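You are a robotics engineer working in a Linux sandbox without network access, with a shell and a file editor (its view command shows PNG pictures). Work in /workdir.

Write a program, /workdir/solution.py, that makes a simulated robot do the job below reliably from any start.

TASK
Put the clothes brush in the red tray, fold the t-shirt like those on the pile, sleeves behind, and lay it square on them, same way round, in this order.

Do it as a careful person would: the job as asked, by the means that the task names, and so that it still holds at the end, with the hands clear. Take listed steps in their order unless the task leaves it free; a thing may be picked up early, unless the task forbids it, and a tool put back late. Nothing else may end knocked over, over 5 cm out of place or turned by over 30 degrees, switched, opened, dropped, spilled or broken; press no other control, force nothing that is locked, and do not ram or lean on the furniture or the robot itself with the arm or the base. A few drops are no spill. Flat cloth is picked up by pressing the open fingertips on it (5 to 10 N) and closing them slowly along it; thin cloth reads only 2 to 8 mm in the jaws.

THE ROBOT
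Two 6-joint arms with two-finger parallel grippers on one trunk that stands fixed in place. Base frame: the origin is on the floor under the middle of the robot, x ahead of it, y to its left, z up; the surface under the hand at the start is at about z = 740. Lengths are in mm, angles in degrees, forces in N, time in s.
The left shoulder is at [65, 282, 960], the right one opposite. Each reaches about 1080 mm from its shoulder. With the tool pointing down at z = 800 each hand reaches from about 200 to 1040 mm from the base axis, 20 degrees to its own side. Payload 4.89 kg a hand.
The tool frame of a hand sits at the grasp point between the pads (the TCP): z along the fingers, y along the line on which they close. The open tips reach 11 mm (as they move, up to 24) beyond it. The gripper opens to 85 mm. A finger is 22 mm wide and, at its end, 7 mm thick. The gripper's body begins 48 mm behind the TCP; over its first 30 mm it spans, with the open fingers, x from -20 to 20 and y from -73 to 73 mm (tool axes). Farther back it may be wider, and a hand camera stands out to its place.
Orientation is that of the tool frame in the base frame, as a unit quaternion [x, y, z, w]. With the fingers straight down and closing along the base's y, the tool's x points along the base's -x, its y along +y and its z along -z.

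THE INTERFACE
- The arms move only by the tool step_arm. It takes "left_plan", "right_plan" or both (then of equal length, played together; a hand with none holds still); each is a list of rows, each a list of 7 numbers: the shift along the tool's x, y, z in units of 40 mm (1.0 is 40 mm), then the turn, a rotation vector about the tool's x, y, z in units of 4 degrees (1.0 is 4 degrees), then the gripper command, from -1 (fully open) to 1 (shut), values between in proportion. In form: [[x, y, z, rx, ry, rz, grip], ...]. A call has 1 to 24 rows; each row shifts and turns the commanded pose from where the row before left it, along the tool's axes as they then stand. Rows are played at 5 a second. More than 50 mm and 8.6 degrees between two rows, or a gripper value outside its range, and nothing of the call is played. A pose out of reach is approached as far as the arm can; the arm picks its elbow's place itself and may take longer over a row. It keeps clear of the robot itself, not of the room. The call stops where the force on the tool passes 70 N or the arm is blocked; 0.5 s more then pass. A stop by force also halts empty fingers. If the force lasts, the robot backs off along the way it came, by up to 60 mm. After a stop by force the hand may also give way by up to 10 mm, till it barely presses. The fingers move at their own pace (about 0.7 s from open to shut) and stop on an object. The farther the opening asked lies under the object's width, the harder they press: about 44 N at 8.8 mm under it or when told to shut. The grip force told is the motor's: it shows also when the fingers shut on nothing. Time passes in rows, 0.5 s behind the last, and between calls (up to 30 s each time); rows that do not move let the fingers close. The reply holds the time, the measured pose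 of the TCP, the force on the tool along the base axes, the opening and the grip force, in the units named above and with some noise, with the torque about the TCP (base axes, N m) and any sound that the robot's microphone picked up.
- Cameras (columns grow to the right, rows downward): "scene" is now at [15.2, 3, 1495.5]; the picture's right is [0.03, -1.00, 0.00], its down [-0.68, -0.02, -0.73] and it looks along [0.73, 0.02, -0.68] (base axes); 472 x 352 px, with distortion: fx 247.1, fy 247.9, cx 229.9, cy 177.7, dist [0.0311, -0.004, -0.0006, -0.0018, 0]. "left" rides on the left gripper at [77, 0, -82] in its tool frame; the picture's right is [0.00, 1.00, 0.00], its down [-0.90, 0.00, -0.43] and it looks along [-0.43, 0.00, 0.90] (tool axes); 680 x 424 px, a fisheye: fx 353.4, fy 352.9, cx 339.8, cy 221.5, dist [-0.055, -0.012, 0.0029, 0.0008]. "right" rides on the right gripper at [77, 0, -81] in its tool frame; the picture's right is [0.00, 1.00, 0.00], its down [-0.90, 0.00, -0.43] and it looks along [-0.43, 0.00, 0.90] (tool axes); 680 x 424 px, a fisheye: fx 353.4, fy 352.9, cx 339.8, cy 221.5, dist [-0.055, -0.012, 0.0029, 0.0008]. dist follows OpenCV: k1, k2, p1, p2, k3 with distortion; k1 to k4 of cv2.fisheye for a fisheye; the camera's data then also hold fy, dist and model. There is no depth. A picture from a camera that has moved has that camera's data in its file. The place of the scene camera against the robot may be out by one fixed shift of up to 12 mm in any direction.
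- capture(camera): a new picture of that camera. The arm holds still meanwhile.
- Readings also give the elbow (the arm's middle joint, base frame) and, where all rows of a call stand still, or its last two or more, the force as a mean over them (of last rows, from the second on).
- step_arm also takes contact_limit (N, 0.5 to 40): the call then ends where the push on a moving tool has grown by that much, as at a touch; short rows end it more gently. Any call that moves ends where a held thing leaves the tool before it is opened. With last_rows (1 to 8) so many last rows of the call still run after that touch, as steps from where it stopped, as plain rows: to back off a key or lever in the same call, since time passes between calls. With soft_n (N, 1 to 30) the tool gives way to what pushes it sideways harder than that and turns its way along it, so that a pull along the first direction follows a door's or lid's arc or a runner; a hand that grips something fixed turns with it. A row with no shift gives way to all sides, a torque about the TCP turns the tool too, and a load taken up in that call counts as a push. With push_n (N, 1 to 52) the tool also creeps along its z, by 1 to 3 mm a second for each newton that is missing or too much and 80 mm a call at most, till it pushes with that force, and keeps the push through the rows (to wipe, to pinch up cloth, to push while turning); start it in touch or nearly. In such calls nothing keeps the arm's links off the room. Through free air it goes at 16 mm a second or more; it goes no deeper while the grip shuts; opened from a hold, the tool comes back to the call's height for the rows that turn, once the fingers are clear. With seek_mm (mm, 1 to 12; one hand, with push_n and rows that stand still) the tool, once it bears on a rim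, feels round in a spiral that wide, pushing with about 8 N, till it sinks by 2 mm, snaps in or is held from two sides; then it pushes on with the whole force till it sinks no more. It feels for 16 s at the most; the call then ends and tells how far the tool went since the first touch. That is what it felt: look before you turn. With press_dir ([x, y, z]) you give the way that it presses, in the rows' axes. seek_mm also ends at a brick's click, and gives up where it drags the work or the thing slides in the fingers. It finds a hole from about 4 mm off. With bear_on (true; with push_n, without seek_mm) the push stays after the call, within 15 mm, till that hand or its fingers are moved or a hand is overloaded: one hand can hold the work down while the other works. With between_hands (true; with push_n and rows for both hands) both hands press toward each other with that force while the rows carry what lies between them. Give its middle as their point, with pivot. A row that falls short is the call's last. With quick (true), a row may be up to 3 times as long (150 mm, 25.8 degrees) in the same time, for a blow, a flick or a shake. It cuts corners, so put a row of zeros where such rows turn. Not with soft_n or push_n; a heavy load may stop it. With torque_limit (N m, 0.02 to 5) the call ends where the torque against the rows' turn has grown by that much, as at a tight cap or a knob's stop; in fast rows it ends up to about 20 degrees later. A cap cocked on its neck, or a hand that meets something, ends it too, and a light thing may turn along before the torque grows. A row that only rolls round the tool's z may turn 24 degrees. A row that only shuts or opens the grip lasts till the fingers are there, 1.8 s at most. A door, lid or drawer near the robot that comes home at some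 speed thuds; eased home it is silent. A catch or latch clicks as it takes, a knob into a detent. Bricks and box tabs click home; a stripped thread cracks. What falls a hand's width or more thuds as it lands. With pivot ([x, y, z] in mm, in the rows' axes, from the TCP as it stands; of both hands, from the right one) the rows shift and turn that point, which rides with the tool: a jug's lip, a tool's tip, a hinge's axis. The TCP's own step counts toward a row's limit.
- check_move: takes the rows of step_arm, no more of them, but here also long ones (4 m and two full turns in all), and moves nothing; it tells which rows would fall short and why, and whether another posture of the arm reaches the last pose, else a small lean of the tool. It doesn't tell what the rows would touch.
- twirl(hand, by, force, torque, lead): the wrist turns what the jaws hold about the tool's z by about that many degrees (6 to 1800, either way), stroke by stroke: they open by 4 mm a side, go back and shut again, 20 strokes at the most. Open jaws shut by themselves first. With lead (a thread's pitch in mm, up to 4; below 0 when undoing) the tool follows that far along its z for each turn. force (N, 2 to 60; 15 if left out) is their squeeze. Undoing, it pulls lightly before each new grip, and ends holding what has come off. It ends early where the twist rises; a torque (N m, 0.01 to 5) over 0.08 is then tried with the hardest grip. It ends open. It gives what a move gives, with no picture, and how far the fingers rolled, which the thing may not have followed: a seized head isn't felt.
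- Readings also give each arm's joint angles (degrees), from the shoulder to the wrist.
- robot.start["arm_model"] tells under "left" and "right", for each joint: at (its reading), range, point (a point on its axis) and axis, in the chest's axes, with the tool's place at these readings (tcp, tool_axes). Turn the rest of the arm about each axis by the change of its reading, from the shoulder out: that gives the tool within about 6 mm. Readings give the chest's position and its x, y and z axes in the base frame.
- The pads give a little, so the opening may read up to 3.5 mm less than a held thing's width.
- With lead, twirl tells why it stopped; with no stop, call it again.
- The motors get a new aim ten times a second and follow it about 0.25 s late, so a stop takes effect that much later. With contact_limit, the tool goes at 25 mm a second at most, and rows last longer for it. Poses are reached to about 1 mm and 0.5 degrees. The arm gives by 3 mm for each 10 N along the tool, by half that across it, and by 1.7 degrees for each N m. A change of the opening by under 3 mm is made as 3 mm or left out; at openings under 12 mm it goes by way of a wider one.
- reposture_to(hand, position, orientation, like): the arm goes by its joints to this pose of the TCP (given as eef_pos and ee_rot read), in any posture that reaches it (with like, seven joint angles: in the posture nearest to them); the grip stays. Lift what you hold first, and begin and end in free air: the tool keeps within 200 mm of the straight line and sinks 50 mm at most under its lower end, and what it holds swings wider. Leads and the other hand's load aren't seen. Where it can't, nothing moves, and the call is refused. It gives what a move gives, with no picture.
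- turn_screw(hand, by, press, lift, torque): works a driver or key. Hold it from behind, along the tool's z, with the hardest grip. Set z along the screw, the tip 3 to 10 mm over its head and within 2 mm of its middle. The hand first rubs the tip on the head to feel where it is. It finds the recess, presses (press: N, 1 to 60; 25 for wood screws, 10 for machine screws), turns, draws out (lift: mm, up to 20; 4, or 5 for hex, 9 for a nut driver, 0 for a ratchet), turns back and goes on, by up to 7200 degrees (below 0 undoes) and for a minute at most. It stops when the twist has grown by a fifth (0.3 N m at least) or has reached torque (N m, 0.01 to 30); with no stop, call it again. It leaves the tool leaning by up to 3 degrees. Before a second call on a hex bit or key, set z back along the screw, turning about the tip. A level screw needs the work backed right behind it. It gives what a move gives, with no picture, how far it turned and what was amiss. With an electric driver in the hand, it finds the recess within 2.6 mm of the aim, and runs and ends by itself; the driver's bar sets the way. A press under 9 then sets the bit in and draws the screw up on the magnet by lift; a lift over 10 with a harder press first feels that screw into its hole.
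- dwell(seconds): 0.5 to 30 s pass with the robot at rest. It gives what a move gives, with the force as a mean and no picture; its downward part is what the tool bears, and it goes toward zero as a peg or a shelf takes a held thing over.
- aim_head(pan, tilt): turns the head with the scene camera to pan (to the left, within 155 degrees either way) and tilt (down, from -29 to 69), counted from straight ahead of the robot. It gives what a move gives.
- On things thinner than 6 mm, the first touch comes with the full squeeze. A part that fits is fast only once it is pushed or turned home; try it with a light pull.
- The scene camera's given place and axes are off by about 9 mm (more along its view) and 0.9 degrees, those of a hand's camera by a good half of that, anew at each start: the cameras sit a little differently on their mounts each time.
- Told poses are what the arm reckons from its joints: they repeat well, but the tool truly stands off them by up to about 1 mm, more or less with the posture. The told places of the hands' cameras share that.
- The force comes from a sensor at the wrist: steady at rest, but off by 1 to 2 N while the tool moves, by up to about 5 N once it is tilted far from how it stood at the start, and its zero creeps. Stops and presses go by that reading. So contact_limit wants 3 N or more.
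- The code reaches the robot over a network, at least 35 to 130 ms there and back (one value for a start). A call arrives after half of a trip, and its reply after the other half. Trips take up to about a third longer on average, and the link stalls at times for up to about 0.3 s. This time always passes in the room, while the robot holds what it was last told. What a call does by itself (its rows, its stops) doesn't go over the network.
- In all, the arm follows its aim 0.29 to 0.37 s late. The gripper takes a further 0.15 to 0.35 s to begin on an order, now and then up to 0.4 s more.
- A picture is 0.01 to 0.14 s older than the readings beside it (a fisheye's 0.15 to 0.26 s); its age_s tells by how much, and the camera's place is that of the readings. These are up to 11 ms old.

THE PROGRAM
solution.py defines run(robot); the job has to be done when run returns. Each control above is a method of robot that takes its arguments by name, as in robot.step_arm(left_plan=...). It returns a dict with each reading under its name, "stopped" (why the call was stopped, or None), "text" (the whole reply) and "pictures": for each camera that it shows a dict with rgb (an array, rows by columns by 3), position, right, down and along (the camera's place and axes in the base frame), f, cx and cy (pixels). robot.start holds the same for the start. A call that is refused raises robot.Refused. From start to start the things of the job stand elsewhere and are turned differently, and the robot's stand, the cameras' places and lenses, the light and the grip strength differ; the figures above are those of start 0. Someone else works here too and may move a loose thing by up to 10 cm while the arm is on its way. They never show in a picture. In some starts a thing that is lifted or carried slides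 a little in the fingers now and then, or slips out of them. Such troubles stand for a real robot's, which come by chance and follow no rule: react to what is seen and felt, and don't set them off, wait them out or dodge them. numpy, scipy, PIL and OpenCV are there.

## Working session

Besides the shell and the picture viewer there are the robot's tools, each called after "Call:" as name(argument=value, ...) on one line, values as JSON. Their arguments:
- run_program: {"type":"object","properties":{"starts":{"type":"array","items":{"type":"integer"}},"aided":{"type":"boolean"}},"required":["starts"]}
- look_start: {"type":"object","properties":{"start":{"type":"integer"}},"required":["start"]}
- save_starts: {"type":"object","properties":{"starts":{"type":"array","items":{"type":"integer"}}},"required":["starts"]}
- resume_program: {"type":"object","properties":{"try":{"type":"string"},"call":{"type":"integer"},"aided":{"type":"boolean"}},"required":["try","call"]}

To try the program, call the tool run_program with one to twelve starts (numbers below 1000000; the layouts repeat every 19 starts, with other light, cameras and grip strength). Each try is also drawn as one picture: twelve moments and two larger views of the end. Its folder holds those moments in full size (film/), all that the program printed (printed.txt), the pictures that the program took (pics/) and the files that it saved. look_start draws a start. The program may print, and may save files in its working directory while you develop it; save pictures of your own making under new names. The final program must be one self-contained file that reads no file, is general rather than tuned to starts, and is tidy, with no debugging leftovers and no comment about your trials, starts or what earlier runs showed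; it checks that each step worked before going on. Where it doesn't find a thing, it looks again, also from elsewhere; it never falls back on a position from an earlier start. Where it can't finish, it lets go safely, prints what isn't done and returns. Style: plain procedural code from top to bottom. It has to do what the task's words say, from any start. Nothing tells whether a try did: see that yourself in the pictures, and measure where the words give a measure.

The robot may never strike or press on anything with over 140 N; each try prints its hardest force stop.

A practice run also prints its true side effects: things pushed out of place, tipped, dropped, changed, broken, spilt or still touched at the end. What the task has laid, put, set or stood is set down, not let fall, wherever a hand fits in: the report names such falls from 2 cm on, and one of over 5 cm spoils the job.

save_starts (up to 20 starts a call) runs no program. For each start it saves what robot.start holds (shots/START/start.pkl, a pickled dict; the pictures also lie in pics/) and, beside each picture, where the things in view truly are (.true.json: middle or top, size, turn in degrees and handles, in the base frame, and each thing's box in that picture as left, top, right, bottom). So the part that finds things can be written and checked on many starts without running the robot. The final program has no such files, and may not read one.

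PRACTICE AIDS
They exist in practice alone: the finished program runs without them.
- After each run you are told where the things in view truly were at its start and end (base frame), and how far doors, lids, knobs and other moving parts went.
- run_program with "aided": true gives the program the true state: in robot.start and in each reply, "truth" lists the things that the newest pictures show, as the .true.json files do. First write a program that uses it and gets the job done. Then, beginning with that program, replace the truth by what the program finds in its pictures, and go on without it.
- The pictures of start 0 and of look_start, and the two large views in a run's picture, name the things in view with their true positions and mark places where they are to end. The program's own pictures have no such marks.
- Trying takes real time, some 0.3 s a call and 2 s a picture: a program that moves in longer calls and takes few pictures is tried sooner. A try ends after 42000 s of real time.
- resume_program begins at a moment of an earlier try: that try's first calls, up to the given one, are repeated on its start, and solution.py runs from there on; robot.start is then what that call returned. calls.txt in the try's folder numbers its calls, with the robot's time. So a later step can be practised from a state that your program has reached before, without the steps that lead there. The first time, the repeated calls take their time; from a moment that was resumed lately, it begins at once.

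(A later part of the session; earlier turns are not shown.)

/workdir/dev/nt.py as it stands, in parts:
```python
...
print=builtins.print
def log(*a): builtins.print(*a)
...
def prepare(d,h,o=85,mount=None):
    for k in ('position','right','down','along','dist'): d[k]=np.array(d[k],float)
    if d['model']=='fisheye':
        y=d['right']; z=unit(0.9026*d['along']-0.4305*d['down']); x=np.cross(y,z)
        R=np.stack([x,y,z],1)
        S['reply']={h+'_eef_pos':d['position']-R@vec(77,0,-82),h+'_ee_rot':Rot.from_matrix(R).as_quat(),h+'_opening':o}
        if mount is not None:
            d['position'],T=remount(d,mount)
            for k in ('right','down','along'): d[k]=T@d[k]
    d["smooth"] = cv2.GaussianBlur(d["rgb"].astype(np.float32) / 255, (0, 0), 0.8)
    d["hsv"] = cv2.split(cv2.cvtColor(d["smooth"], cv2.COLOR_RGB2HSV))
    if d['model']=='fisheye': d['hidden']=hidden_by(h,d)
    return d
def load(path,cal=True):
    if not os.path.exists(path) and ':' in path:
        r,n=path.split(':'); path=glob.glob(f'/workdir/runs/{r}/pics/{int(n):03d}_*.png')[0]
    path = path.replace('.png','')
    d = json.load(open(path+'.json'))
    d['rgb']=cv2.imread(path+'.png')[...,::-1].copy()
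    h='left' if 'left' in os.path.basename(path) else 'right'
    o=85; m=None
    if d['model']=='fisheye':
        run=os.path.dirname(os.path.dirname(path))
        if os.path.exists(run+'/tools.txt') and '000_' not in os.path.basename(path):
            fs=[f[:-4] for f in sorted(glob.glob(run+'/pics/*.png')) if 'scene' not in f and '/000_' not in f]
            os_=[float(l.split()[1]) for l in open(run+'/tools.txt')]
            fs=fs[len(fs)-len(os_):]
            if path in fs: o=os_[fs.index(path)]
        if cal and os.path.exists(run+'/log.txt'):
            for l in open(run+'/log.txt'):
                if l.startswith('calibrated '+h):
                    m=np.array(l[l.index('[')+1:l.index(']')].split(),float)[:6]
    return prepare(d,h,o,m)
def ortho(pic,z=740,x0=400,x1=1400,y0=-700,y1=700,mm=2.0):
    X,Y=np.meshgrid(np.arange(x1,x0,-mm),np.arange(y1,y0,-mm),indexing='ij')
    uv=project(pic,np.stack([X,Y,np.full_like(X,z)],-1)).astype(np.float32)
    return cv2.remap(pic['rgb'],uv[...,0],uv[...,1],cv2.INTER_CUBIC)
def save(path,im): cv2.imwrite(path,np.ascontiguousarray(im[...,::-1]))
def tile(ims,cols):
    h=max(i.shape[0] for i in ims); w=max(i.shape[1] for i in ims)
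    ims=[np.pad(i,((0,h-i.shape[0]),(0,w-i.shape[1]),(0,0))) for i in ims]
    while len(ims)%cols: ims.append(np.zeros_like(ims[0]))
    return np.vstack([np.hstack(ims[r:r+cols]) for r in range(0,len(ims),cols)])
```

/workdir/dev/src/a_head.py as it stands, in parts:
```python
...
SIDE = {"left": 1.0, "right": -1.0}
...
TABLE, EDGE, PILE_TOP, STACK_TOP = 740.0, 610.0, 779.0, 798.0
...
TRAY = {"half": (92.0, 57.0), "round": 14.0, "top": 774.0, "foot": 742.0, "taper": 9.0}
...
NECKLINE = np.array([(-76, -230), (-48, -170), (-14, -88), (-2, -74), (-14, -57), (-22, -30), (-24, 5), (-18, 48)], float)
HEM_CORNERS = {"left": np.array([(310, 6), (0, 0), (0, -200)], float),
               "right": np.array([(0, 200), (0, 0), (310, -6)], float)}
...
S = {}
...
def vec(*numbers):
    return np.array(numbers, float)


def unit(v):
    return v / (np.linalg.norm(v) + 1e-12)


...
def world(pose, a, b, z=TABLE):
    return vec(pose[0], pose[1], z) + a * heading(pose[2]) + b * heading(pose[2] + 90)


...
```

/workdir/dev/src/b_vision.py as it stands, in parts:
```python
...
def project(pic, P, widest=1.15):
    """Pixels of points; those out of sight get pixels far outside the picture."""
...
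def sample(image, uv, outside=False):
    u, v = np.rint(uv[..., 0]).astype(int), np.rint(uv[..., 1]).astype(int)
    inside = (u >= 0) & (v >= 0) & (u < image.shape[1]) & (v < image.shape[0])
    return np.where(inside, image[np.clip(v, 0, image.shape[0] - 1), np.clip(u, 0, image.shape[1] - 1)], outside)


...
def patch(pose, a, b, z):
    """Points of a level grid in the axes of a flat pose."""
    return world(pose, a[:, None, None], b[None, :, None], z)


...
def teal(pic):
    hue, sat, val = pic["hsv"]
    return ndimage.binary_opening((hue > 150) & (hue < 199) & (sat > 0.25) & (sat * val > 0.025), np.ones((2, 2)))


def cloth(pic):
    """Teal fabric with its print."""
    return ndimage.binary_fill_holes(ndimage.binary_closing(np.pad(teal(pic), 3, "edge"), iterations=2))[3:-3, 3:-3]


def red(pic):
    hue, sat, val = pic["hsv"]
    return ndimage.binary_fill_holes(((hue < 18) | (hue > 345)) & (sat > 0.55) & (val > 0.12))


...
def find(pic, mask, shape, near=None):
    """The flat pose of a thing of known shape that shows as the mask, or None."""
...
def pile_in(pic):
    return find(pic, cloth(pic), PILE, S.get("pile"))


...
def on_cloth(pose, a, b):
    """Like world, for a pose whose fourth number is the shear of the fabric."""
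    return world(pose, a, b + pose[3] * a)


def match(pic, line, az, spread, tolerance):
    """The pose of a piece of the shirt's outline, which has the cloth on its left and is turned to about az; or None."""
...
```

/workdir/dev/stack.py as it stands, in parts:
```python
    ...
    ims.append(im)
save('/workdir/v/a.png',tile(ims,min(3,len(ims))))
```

Call:
run_program(starts=[101,102,103,104,105,106])

```text
start 101: the program ran to its end; ended at 1938 s after 810 calls; force stops 0; side effects: none; picture: runs/037_start101/film.png
truly, at the start (base frame, mm): clothes brush middle [927.0, -322.0, 795.0], turned -88.0 degrees; tee caddy top [797.0, 445.0, 744.0], turned -85.0 degrees; teal t-shirt middle [893.0, -12.0, 784.0], its own corners (two of the hem, then the upper outer ends) [[885.0, 82.0, 743.0], [911.0, -23.0, 742.0], [767.0, 68.0, 752.0], [952.0, 57.0, 741.0]], the middle of its top edge [861.0, -121.0, 744.0], 12% lying open; folded teal t-shirt middle [934.0, -341.0, 769.0], turned -102.0 degrees; folded teal t-shirt middle [929.0, -334.0, 750.0], turned -105.0 degrees
truly, at the end (base frame, mm): clothes brush middle [799.0, 469.0, 760.0], turned -85.0 degrees; tee caddy top [799.0, 446.0, 744.0], turned -85.0 degrees; teal t-shirt middle [786.0, 192.0, 750.0], its own corners (two of the hem, then the upper outer ends) [[915.0, -24.0, 743.0], [938.0, 412.0, 742.0], [843.0, 375.0, 750.0], [841.0, -39.0, 743.0]], the middle of its top edge [958.0, 173.0, 743.0], 43% lying open; red tray middle [799.0, 446.0, 757.0], turned -85.0 degrees
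The shirt isn't done yet: the hold is lost.
The shirt isn't done yet: the hold is lost.
The shirt isn't done yet: the hold is lost.
The shirt isn't done yet: the shirt doesn't open out.
The shirt isn't done yet: the hold is lost.
The shirt isn't done yet: the shirt doesn't open out.
The shirt isn't done yet: the print isn't seen on top.
The shirt isn't done yet: the shirt doesn't open out.
The shirt isn't done yet: the print isn't seen on top.
The shirt isn't done yet: the print isn't seen on top.
Giving up: the shirt doesn't come out neat.
Not done: the shirt isn't neatly folded on the pile.

start 102: the program ran to its end; ended at 1209 s after 516 calls; force stops 0; side effects: none; picture: runs/037_start102/film.png
truly, at the start (base frame, mm): clothes brush middle [889.0, -403.0, 795.0], turned -70.0 degrees; tee caddy top [831.0, 446.0, 744.0], turned -75.0 degrees; teal t-shirt middle [847.0, -29.0, 784.0], its own corners (two of the hem, then the upper outer ends) [[855.0, -122.0, 743.0], [829.0, -18.0, 742.0], [972.0, -109.0, 752.0], [788.0, -97.0, 741.0]], the middle of its top edge [879.0, 81.0, 744.0], 12% lying open; face cloth middle [638.0, -803.0, 743.0], its own corners [[740.0, -681.0, 744.0], [523.0, -698.0, 743.0], [539.0, -917.0, 743.0], [756.0, -900.0, 743.0]], 100% lying open; brush cap middle [520.0, -960.0, 779.0], turned 180.0 degrees; brush cap middle [465.0, -990.0, 779.0], turned 180.0 degrees
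truly, at the end (base frame, mm): clothes brush middle [829.0, 459.0, 760.0], turned -74.0 degrees; tee caddy top [833.0, 442.0, 744.0], turned -75.0 degrees; teal t-shirt middle [879.0, -423.0, 791.0], its own corners (two of the hem, then the upper outer ends) [[1005.0, -364.0, 781.0], [1022.0, -457.0, 781.0], [919.0, -368.0, 802.0], [936.0, -457.0, 780.0]], the middle of its top edge [1056.0, -389.0, 781.0], 28% lying open; red tray middle [833.0, 442.0, 757.0], turned -75.0 degrees
The shirt isn't done yet: the cross fold is off (342 mm long, -2 degrees askew, hem -2 mm out).
The shirt isn't done yet: the cross fold is off (335 mm long, 2 degrees askew, hem 8 mm out).
The shirt isn't done yet: the cross fold is off (311 mm long, -1 degrees askew, hem 52 mm out).
The shirt isn't done yet: the cross fold is off (337 mm long, -3 degrees askew, hem 11 mm out).
The shirt lies folded on the pile: 2 mm off centre, -2 degrees askew, edges up to 6 mm out.
Done.

start 103: the program ran to its end; ended at 286 s after 142 calls; force stops 0; side effects: none; picture: runs/037_start103/film.png
truly, at the start (base frame, mm): clothes brush middle [851.0, -322.0, 795.0], turned -75.0 degrees; tee caddy top [790.0, 441.0, 744.0], turned -114.0 degrees; teal t-shirt middle [893.0, -12.0, 784.0], its own corners (two of the hem, then the upper outer ends) [[885.0, 82.0, 743.0], [911.0, -23.0, 742.0], [767.0, 68.0, 752.0], [952.0, 57.0, 741.0]], the middle of its top edge [861.0, -121.0, 744.0], 12% lying open; folded teal t-shirt middle [862.0, -340.0, 769.0], turned -89.0 degrees; folded teal t-shirt middle [856.0, -334.0, 750.0], turned -91.0 degrees; red tray middle [790.0, 441.0, 757.0], turned -114.0 degrees
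truly, at the end (base frame, mm): clothes brush middle [796.0, 459.0, 760.0], turned -113.0 degrees; tee caddy top [787.0, 439.0, 744.0], turned -114.0 degrees; teal t-shirt middle [852.0, -338.0, 789.0], its own corners (two of the hem, then the upper outer ends) [[999.0, -273.0, 781.0], [993.0, -390.0, 781.0], [878.0, -292.0, 794.0], [906.0, -370.0, 780.0]], the middle of its top edge [1026.0, -337.0, 781.0], 29% lying open; red tray middle [787.0, 439.0, 757.0], turned -114.0 degrees
The shirt lies folded on the pile: 3 mm off centre, -3 degrees askew, edges up to 6 mm out.
Done.

start 104: the program ran to its end; ended at 296 s after 145 calls; force stops 0; side effects: none; picture: runs/037_start104/film.png
truly, at the start (base frame, mm): clothes brush middle [847.0, -338.0, 795.0], turned -83.0 degrees; tee caddy top [781.0, 449.0, 744.0], turned -94.0 degrees; teal t-shirt middle [893.0, -12.0, 784.0], its own corners (two of the hem, then the upper outer ends) [[885.0, 82.0, 743.0], [911.0, -23.0, 742.0], [767.0, 68.0, 752.0], [952.0, 57.0, 741.0]], the middle of its top edge [861.0, -121.0, 744.0], 12% lying open; folded teal t-shirt middle [856.0, -357.0, 769.0], turned -97.0 degrees; folded teal t-shirt middle [850.0, -350.0, 750.0], turned -99.0 degrees
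truly, at the end (base frame, mm): clothes brush middle [783.0, 467.0, 760.0], turned -95.0 degrees; tee caddy top [780.0, 448.0, 744.0], turned -93.0 degrees; teal t-shirt middle [823.0, -356.0, 789.0], its own corners (two of the hem, then the upper outer ends) [[952.0, -358.0, 781.0], [957.0, -430.0, 781.0], [871.0, -314.0, 792.0], [879.0, -381.0, 781.0]], the middle of its top edge [1005.0, -376.0, 781.0], 29% lying open; red tray middle [780.0, 448.0, 757.0], turned -93.0 degrees; folded teal t-shirt middle [856.0, -358.0, 769.0], turned -96.0 degrees
The shirt lies folded on the pile: 3 mm off centre, -0 degrees askew, edges up to 11 mm out.
Done.

start 105: the program ran to its end; ended at 321 s after 158 calls; force stops 0; side effects: none; picture: runs/037_start105/film.png
truly, at the start (base frame, mm): clothes brush middle [892.0, -305.0, 795.0], turned -58.0 degrees; tee caddy top [798.0, 432.0, 744.0], turned -112.0 degrees; teal t-shirt middle [847.0, -29.0, 784.0], its own corners (two of the hem, then the upper outer ends) [[855.0, -122.0, 743.0], [829.0, -18.0, 742.0], [972.0, -109.0, 752.0], [788.0, -97.0, 741.0]], the middle of its top edge [879.0, 81.0, 744.0], 12% lying open; folded teal t-shirt middle [908.0, -318.0, 769.0], turned -72.0 degrees; folded teal t-shirt middle [900.0, -315.0, 750.0], turned -74.0 degrees; red tray middle [798.0, 432.0, 757.0], turned -112.0 degrees
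truly, at the end (base frame, mm): clothes brush middle [804.0, 449.0, 760.0], turned -111.0 degrees; tee caddy top [797.0, 432.0, 744.0], turned -111.0 degrees; teal t-shirt middle [891.0, -315.0, 789.0], its own corners (two of the hem, then the upper outer ends) [[1029.0, -240.0, 781.0], [1037.0, -338.0, 781.0], [901.0, -285.0, 793.0], [928.0, -331.0, 787.0]], the middle of its top edge [1061.0, -256.0, 781.0], 30% lying open; red tray middle [797.0, 432.0, 757.0], turned -111.0 degrees
The shirt lies folded on the pile: 5 mm off centre, -3 degrees askew, edges up to 8 mm out.
Done.

start 106: the program ran to its end; ended at 292 s after 144 calls; force stops 0; side effects: none; picture: runs/037_start106/film.png
truly, at the start (base frame, mm): clothes brush middle [868.0, -351.0, 795.0], turned -65.0 degrees; tee caddy top [790.0, 432.0, 744.0], turned -71.0 degrees; teal t-shirt middle [893.0, -12.0, 784.0], its own corners (two of the hem, then the upper outer ends) [[885.0, 82.0, 743.0], [911.0, -23.0, 742.0], [767.0, 68.0, 752.0], [952.0, 57.0, 741.0]], the middle of its top edge [861.0, -121.0, 744.0], 12% lying open; folded teal t-shirt middle [883.0, -366.0, 769.0], turned -79.0 degrees; folded teal t-shirt middle [876.0, -362.0, 750.0], turned -82.0 degrees; red tray middle [790.0, 432.0, 757.0], turned -71.0 degrees
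truly, at the end (base frame, mm): clothes brush middle [785.0, 443.0, 760.0], turned -71.0 degrees; tee caddy top [788.0, 432.0, 744.0], turned -71.0 degrees; teal t-shirt middle [866.0, -368.0, 788.0], its own corners (two of the hem, then the upper outer ends) [[1008.0, -301.0, 781.0], [1014.0, -393.0, 781.0], [902.0, -307.0, 789.0], [940.0, -396.0, 780.0]], the middle of its top edge [1043.0, -340.0, 781.0], 30% lying open; red tray middle [788.0, 432.0, 757.0], turned -71.0 degrees
The shirt lies folded on the pile: 2 mm off centre, 1 degrees askew, edges up to 8 mm out.
Done.
```

```bash
cd /workdir/runs/037_start101; ls; head -5 calls.txt | cut -c1-400; grep -n "left the tool\|stopped" calls.txt | grep -v "changed by as much" | cut -c1-250 | head -30; ls pics/*.png | wc -l
```

```text
calls.txt
film
film.png
pics
printed.txt
solution.py
1 1.6 s step_arm
2 1.7 s capture
3 3.1 s step_arm
4 3.3 s capture
5 5.3 s step_arm
227
```

View /workdir/runs/037_start101/film.png

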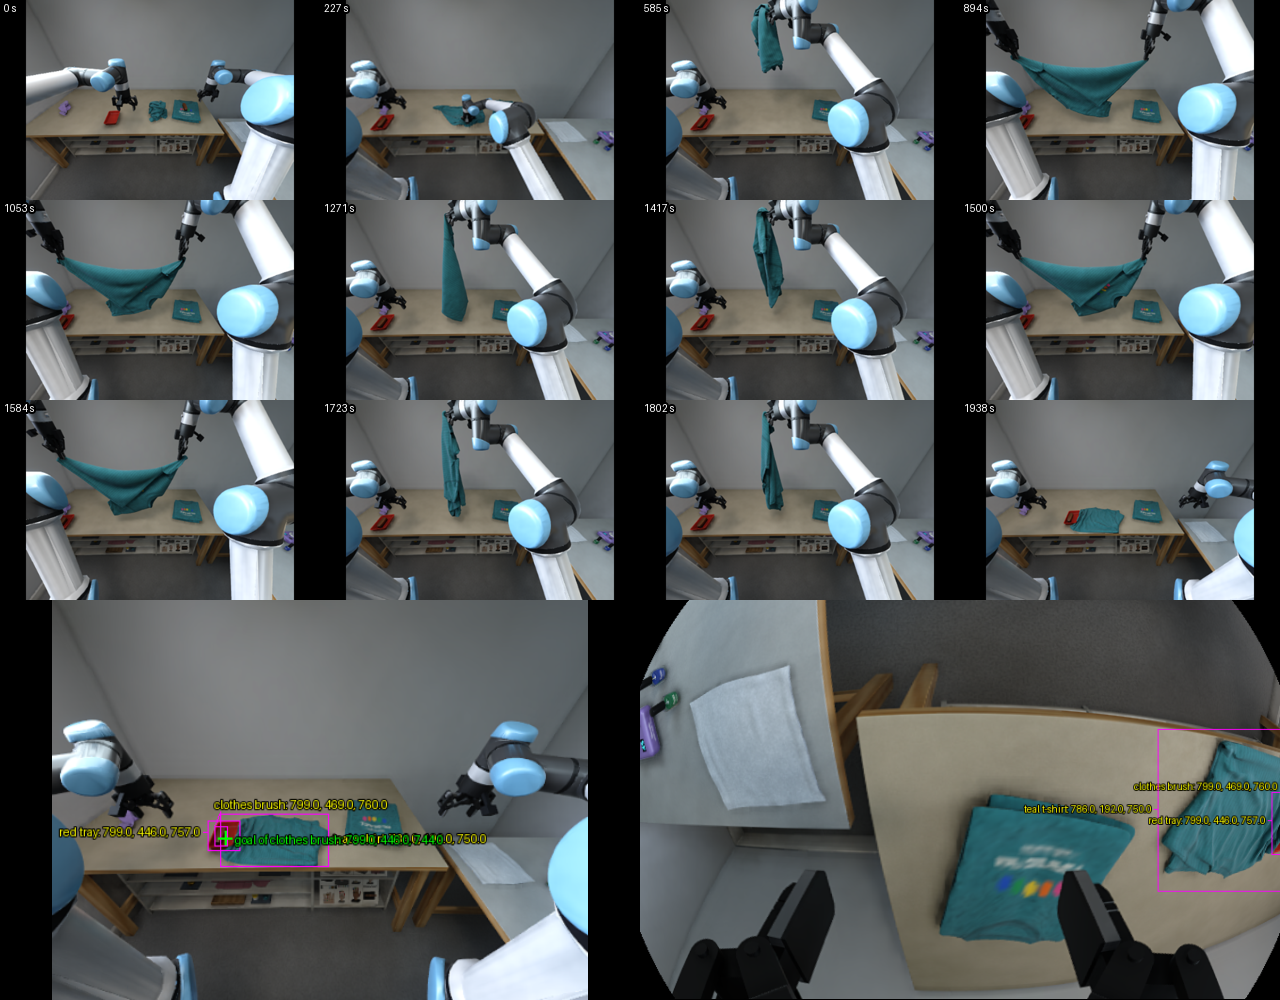

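```bash
cd /workdir/runs/037_start101; ls pics/*.png | xargs -n1 basename | sed 's/.png//; s/_left/L/; s/_right/R/; s/_scene/S/' | tr '\n' ' '; cd /workdir/dev; python3 - <<'E'
from nt import *
fs=sorted(glob.glob('/workdir/runs/037_start101/pics/*scene.png'))[1:]
ims=[]
for f in fs:
    im=cv2.imread(f)[:250,90:350,::-1]; im=cv2.resize(im,None,fx=0.62,fy=0.62,interpolation=cv2.INTER_AREA); cv2.putText(im,os.path.basename(f)[:3],(2,12),0,0.45,(255,255,0),1); ims.append(im)
save('/workdir/v/a.png',tile(ims,10))
E
```

```text
000L 000R 000S 002R 004R 007R 009R 012R 014R 016R 019R 021L 023L 026L 028L 030L 033L 035L 037R 051L 063L 072L 075R 080S 082L 088S 092L 102L 103R 118R 120R 125S 127L 132S 136R 141S 143L 155R 157R 166R 175R 177R 181S 183L 187S 191R 196S 198L 202S 205L 208R 213S 215L 219S 222L 225R 229S 231L 235S 238L 241R 246S 248L 252S 255L 258R 262S 264L 268S 271L 278R 288R 296R 298R 302S 304L 308S 312R 316S 318L 322S 325L 328R 332S 334L 338S 341L 344R 348S 350L 354S 357L 360R 364S 366L 370S 373L 376R 380S 382L 386S 389L 396R 404R 406R 410S 412L 416S 419L 422R 426S 428L 432S 435L 438R 442S 444L 448S 451L 454R 458S 460L 464S 467L 470R 474S 476L 480S 483L 486R 490S 492L 496S 499L 507L 508R 517L 522R 529R 531R 535S 537L 541S 545R 549S 551L 555S 558L 561R 565S 567L 571S 574L 577R 581S 583L 587S 590L 593R 597S 599L 603S 607R 611S 613L 617S 625R 632R 634R 638S 640L 644S 647L 650R 654S 656L 660S 663L 666R 670S 672L 676S 679L 682R 686S 688L 692S 695L 698R 702S 704L 708S 711L 719L 720R 728L 733R 741R 743R 747S 749L 753S 757R 761S 763L 767S 770L 773R 777S 779L 783S 786L 789R 793S 795L 799S 802L 805R 809S 811L 815S 818L 826L 827R 835L 841L 848L 
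```

View /workdir/v/a.png

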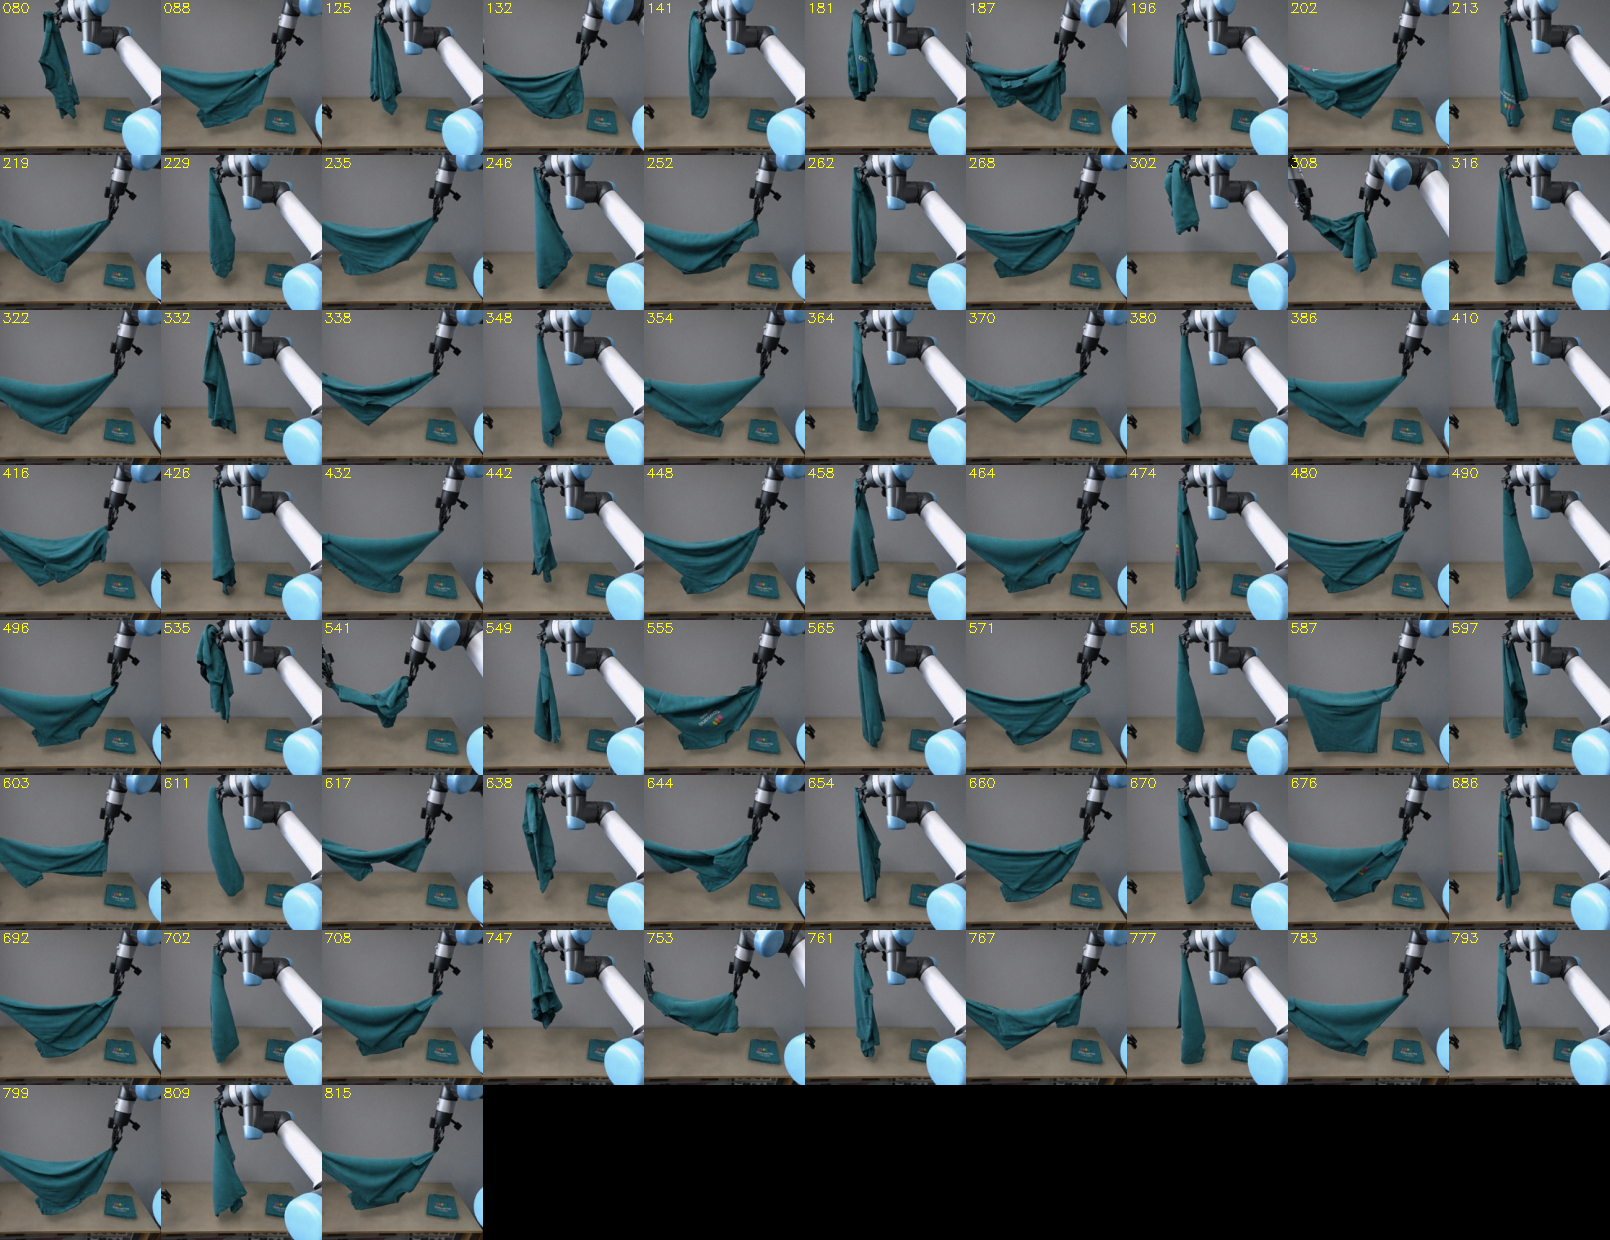

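```bash
cd /workdir/dev; cat > laid.py <<'E'
import sys
from nt import *
import nt
nt.log=lambda *a: R.append(a)
# laid.py run pile_x pile_y pile_az
run=sys.argv[1]; S['pile']=vec(*map(float,sys.argv[2:5]))
fs=sorted(glob.glob(f'/workdir/runs/{run}/pics/*.png'))
ims=[]
for a,f in zip(fs,fs[1:]):
    if 'scene' in a and 'left' in f:
        pic=load(f)
        if abs(pic['right'][1])<0.9 or pic['position'][2]<1150 or abs(pic['position'][1]-170)>40: continue
        R=[]
        c=match(pic,NECKLINE,-135,21,99)
        rms=R[-1][-1]
        val=pic["hsv"][2]
        uv=project(pic, patch(c, np.arange(-290, -170, 2.0), np.arange(-90, 40, 2.0), TABLE + 4))
        fr=sample(cloth(pic) & ~teal(pic) & ~pic["hidden"] & (val > np.median(sample(val, uv))), uv).mean()
        im=ortho(pic,744,590,1060,-240,640,2.8)
        im=np.clip(im*1.5,0,255).astype(np.uint8)
        px=lambda p:(int((640-p[1])/2.8),int((1060-p[0])/2.8))
        pts=np.array([px(on_cloth(c,*q)) for q in NECKLINE]); cv2.polylines(im,[pts],False,(255,0,0),1)
        pts=np.array([px(world(c,*q)) for q in ((-290,-90),(-170,-90),(-170,40),(-290,40))]); cv2.polylines(im,[pts],True,(255,255,0),1)
        cv2.putText(im,f'{os.path.basename(f)[:3]} rms {rms} print {fr:.3f}',(2,12),0,0.45,(255,255,255),1); ims.append(im)
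save('/workdir/v/a.png',tile(ims,5))
E
python3 laid.py 037_start101 930 -341 -12
```

```text
(no output)
```

View /workdir/v/a.png

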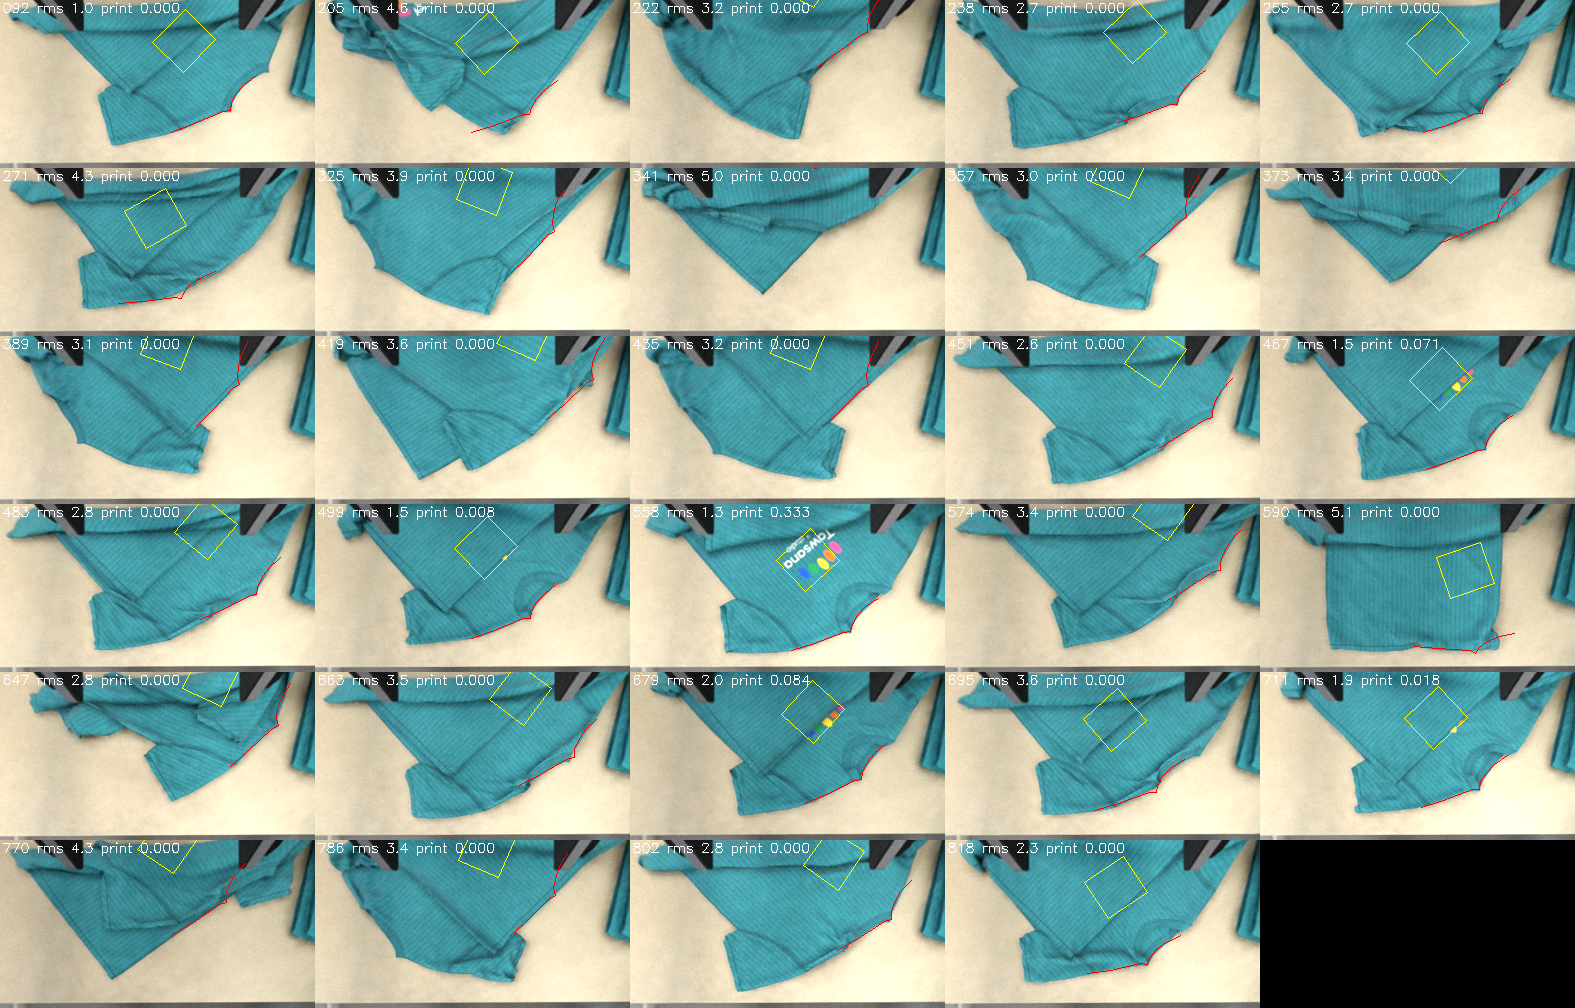

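```bash
cd /workdir/runs/037_start102; ls pics/*.png | xargs -n1 basename | sed 's/.png//; s/_left/L/; s/_right/R/; s/_scene/S/' | tr '\n' ' '; cd /workdir/dev; python3 laid.py 037_start102 900 -420 6
```

```text
000L 000R 000S 002R 004R 007R 009R 012R 014R 016R 019R 021L 023L 026L 028L 030L 033L 035L 037R 050L 062L 071L 074R 079S 081L 087S 092R 097S 099L 104S 107L 118L 119R 129L 135R 143R 146R 150S 152L 157S 161R 166S 168L 173S 176L 179R 184S 186L 190S 193L 196R 201S 203L 207S 210L 219L 220R 229L 234R 242R 244R 249S 251L 255S 259R 263S 265L 269S 272L 275R 279S 281L 285S 288L 291R 295S 297L 301S 304L 312L 313R 322L 327R 335R 337R 341S 343L 347S 351R 355S 357L 361S 364L 367R 371S 373L 377S 380L 383R 387S 389L 393S 396L 404L 405R 414L 419R 427R 429R 433S 435L 439S 443R 447S 449L 453S 456L 459R 463S 465L 469S 472L 475R 479S 481L 485S 488L 496L 497R 506L 509R 514R 533R 544R 547L 554L 556L 
```

View /workdir/v/a.png

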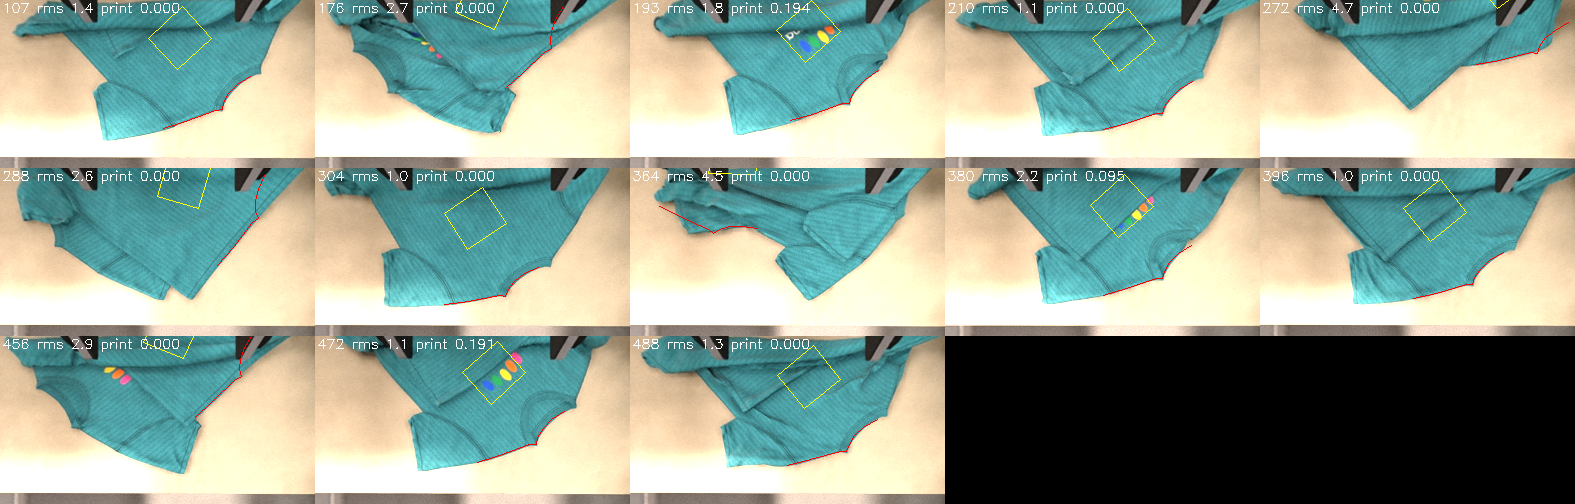

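```bash
cd /workdir/dev; cat > /tmp/f.py <<'E'
import sys; sys.path.insert(0,'/workdir/dev')
from nt import *
import nt
nt.log=lambda *a: None
S['pile']=vec(900,-420,6)
ims=[]
for l,r,hf in ((118,119,129),(219,220,229),(312,313,322),(404,405,414),(496,497,506)):
    for h,n in (('left',l),('right',r),(None,hf)):
        pic=load(f'037_start102:{n}')
        mm=1.9
        im=ortho(pic,744,570,1130,-270,560,mm)
        px=lambda p:(int((560-p[1])/mm),int((1130-p[0])/mm))
        if h:
            c=match(pic,HEM_CORNERS[h],0,24,3.0)
            cv2.polylines(im,[np.array([px(on_cloth(c,*q)) for q in HEM_CORNERS[h]])],False,(255,0,0),1)
            cv2.circle(im,px(on_cloth(c,336,-16*SIDE[h])),4,(255,255,0),1)
            cv2.putText(im,f'{n} {c.round(2)}',(2,12),0,0.45,(255,255,255),1)
        ims.append(im)
save('/workdir/v/a.png',tile(ims,3))
E
python3 /tmp/f.py
```

```text
(no output)
```

View /workdir/v/a.png

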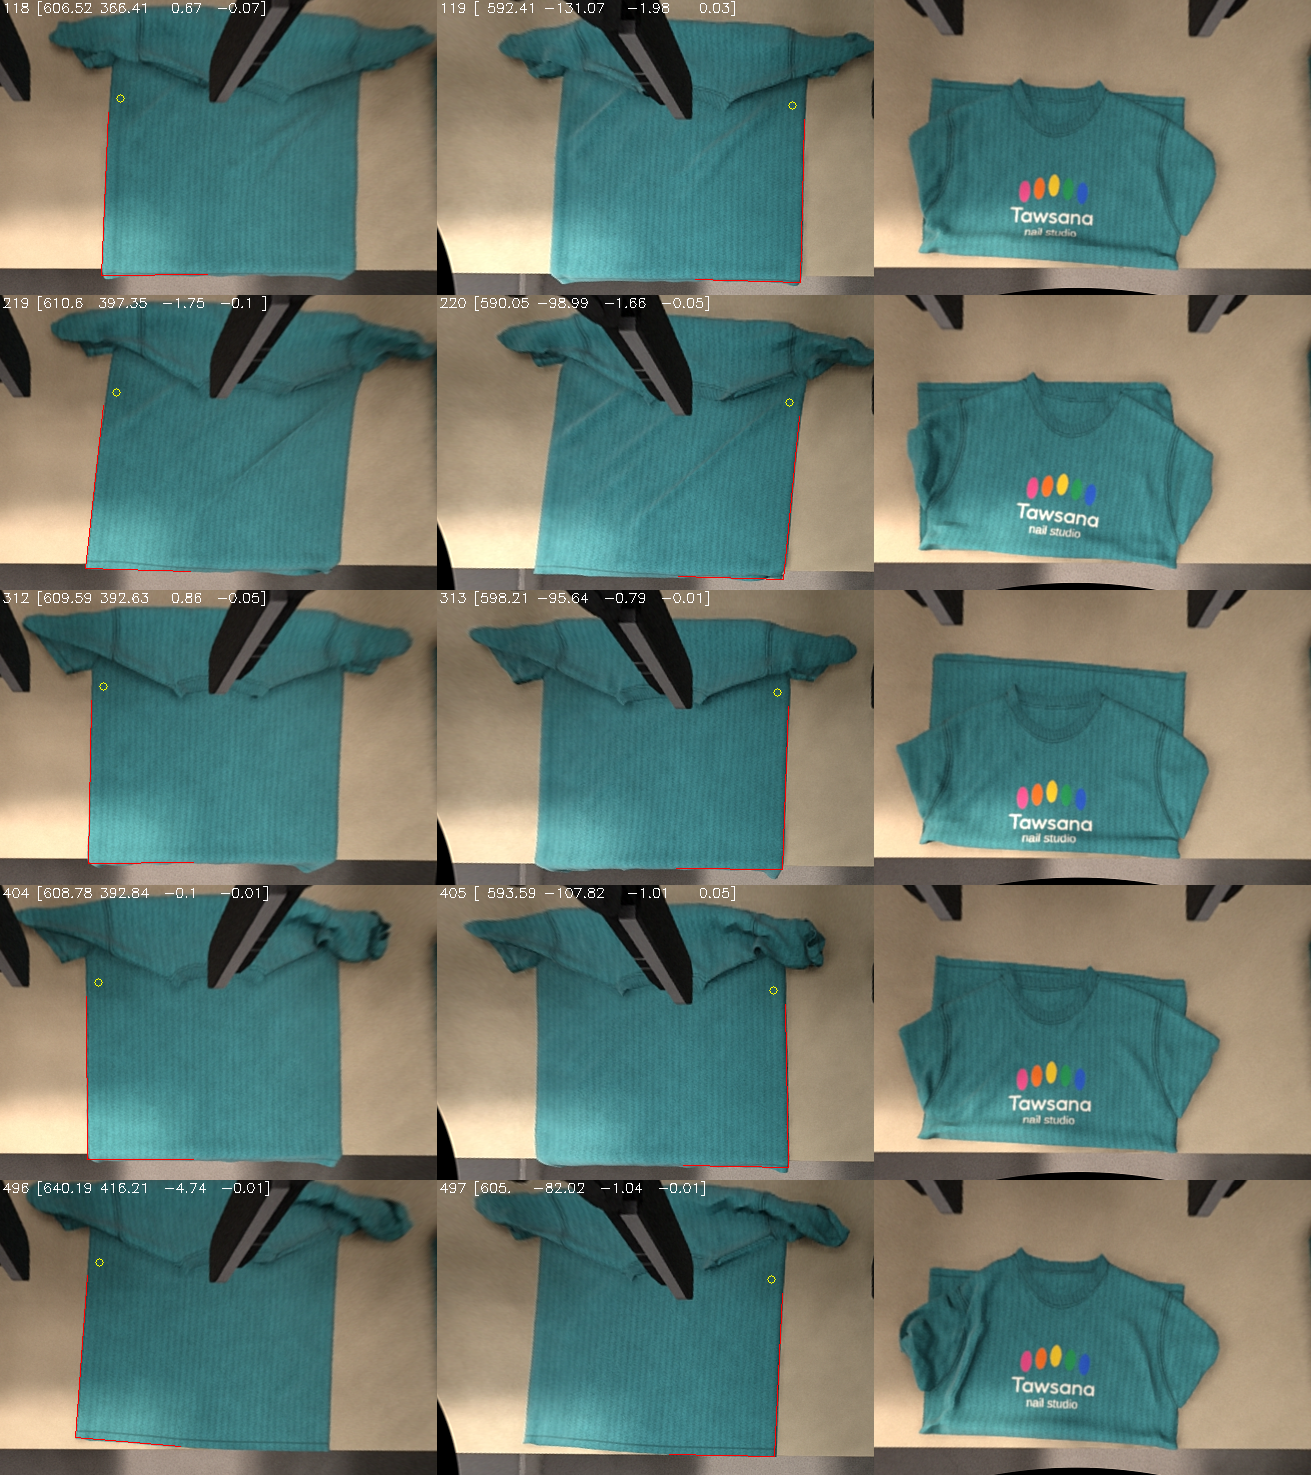

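```bash
cd /workdir/dev; ls /workdir/shots | tr '\n' ' '; cat > /tmp/s.py <<'E'
import sys,re; sys.path.insert(0,'/workdir/dev')
from nt import *
import nt
ims=[]
for run in sorted(glob.glob('/workdir/runs/027_*')+glob.glob('/workdir/runs/032_*')+glob.glob('/workdir/runs/036_*')):
    L=open(run+'/log.txt').read().split('\n')
    trays=[l for l in L if l.startswith('  tray')]
    f=sorted(glob.glob(run+'/pics/*scene.png'))[-1]
    pic=load(f); pic['hidden']=np.zeros(pic['rgb'].shape[:2],bool)
    t=trays[-1]; T=np.array(t[t.index('[')+1:t.index(']')].split(),float)
    p=find(pic,red(pic),TRAY,T)
    if p is None: print(run,'none',T); continue
    off=T[:2]-p[:2]
    pic['position']=pic['position']+vec(*off,0)
    im=ortho(pic,740,540,700,-150,420,2.0)
    im[(700-611)//2,::4]=(255,0,0)
    cv2.putText(im,f'{run[14:]} {off.round()}',(2,12),0,0.4,(0,0,255),1)
    ims.append(im); print(run,T,p.round(),off.round())
save('/workdir/v/a.png',cv2.resize(tile(ims,3),None,fx=1.7,fy=1.7))
E
python3 /tmp/s.py
```

```text
0 1 10 11 12 13 14 15 16 17 18 19 2 3 4 5 6 7 8 9 /workdir/runs/027_start2 [823.8 451.7  17.9] [848. 466.  19.] [-25. -14.]
/workdir/runs/027_start3 [838.4 438.4 -10.4] [864. 456.  -9.] [-26. -18.]
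/workdir/runs/027_start4 [804.6 447.5   5.3] [808. 449.   5.] [-3. -2.]
/workdir/runs/027_start5 [741.4 880.8  10.4] [731. 882.  11.] [11. -1.]
/workdir/runs/027_start6 [799.9 442.1   4.8] [812. 440.   4.] [-12.   2.]
/workdir/runs/027_start8 [789.8 438.3 -23.6] [780. 427. -23.] [ 9. 11.]
/workdir/runs/032_start1 [838.5 415.2 -19. ] [852. 406. -18.] [-13.  10.]
/workdir/runs/032_start10 [799.8 430.2 -20.7] [829. 439. -22.] [-29.  -9.]
/workdir/runs/032_start12 [785.3 417.9  -8.1] [800. 437.  -9.] [-15. -19.]
/workdir/runs/032_start15 [806.  441.6  20.5] [822. 439.  19.] [-16.   2.]
/workdir/runs/032_start16 [815.  424.2  14. ] [852. 419.  14.] [-37.   5.]
/workdir/runs/032_start7 [832.  446.1  15. ] [873. 458.  15.] [-41. -12.]
/workdir/runs/036_start28 [784.5 445.6  -3.5] [794. 448.  -4.] [-10.  -2.]
/workdir/runs/036_start30 [790.  429.   19.5] [793. 423.  20.] [-3.  6.]
/workdir/runs/036_start32 [829.6 425.5 -17.3] [845. 421. -18.] [-16.   4.]
/workdir/runs/036_start33 [832.8 418.  -19.6] [817. 410. -20.] [16.  8.]
/workdir/runs/036_start36 [828.3 437.6  -2.6] [843. 450.  -2.] [-14. -12.]
/workdir/runs/036_start37 [785.4 424.7 -25.8] [811. 443. -24.] [-26. -18.]
```

View /workdir/v/a.png

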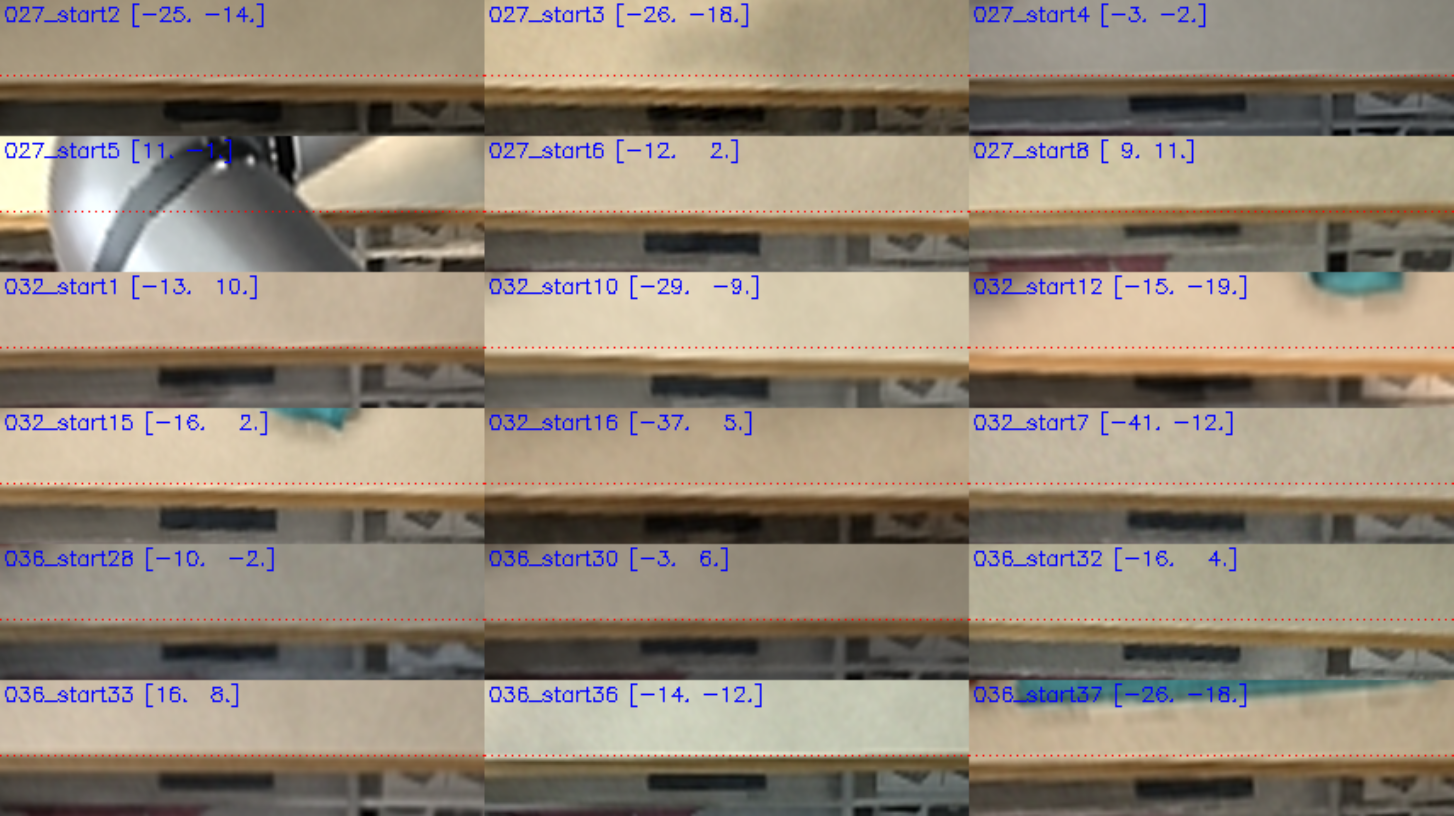

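```bash
cd /workdir/dev; python3 - <<'E'
s=open('/tmp/s.py').read()
s=s.replace("    pic['position']=pic['position']+vec(*off,0)\n","""    a,b=(unit(vec(*q[:2],TRAY['top'])-pic['position']) for q in (p,T))
    turn=Rot.from_rotvec(np.cross(a,b)).as_matrix()
    for k in ('right','down','along'): pic[k]=turn@pic[k]
""")
open('/tmp/s.py','w').write(s)
E
python3 /tmp/s.py >/dev/null; cp /workdir/v/a.png /workdir/v/b.png
cat > laid2.py <<'E'
import sys,pickle
from nt import *
import nt
out=[]
for run in sorted(glob.glob('/workdir/runs/027_*')+glob.glob('/workdir/runs/032_*')+glob.glob('/workdir/runs/036_*')+glob.glob('/workdir/runs/037_*')):
    fs=sorted(glob.glob(run+'/pics/*.png'))
    S.pop('pile',None); S['pile']=pile_in(load(run+'/pics/002_right.png'))
    for a,f in zip(fs,fs[1:]):
        if 'scene' in a and 'left' in f:
            d=json.load(open(f[:-4]+'.json'))
            if abs(d['right'][1])<0.9 or d['position'][2]<1150 or abs(d['position'][1]-170)>40 or d['position'][2]>1190: continue
            out.append((a,f,S['pile']))
pickle.dump(out,open('/tmp/laid.pkl','wb')); print(len(out))
E
python3 laid2.py
```

```text
89
```

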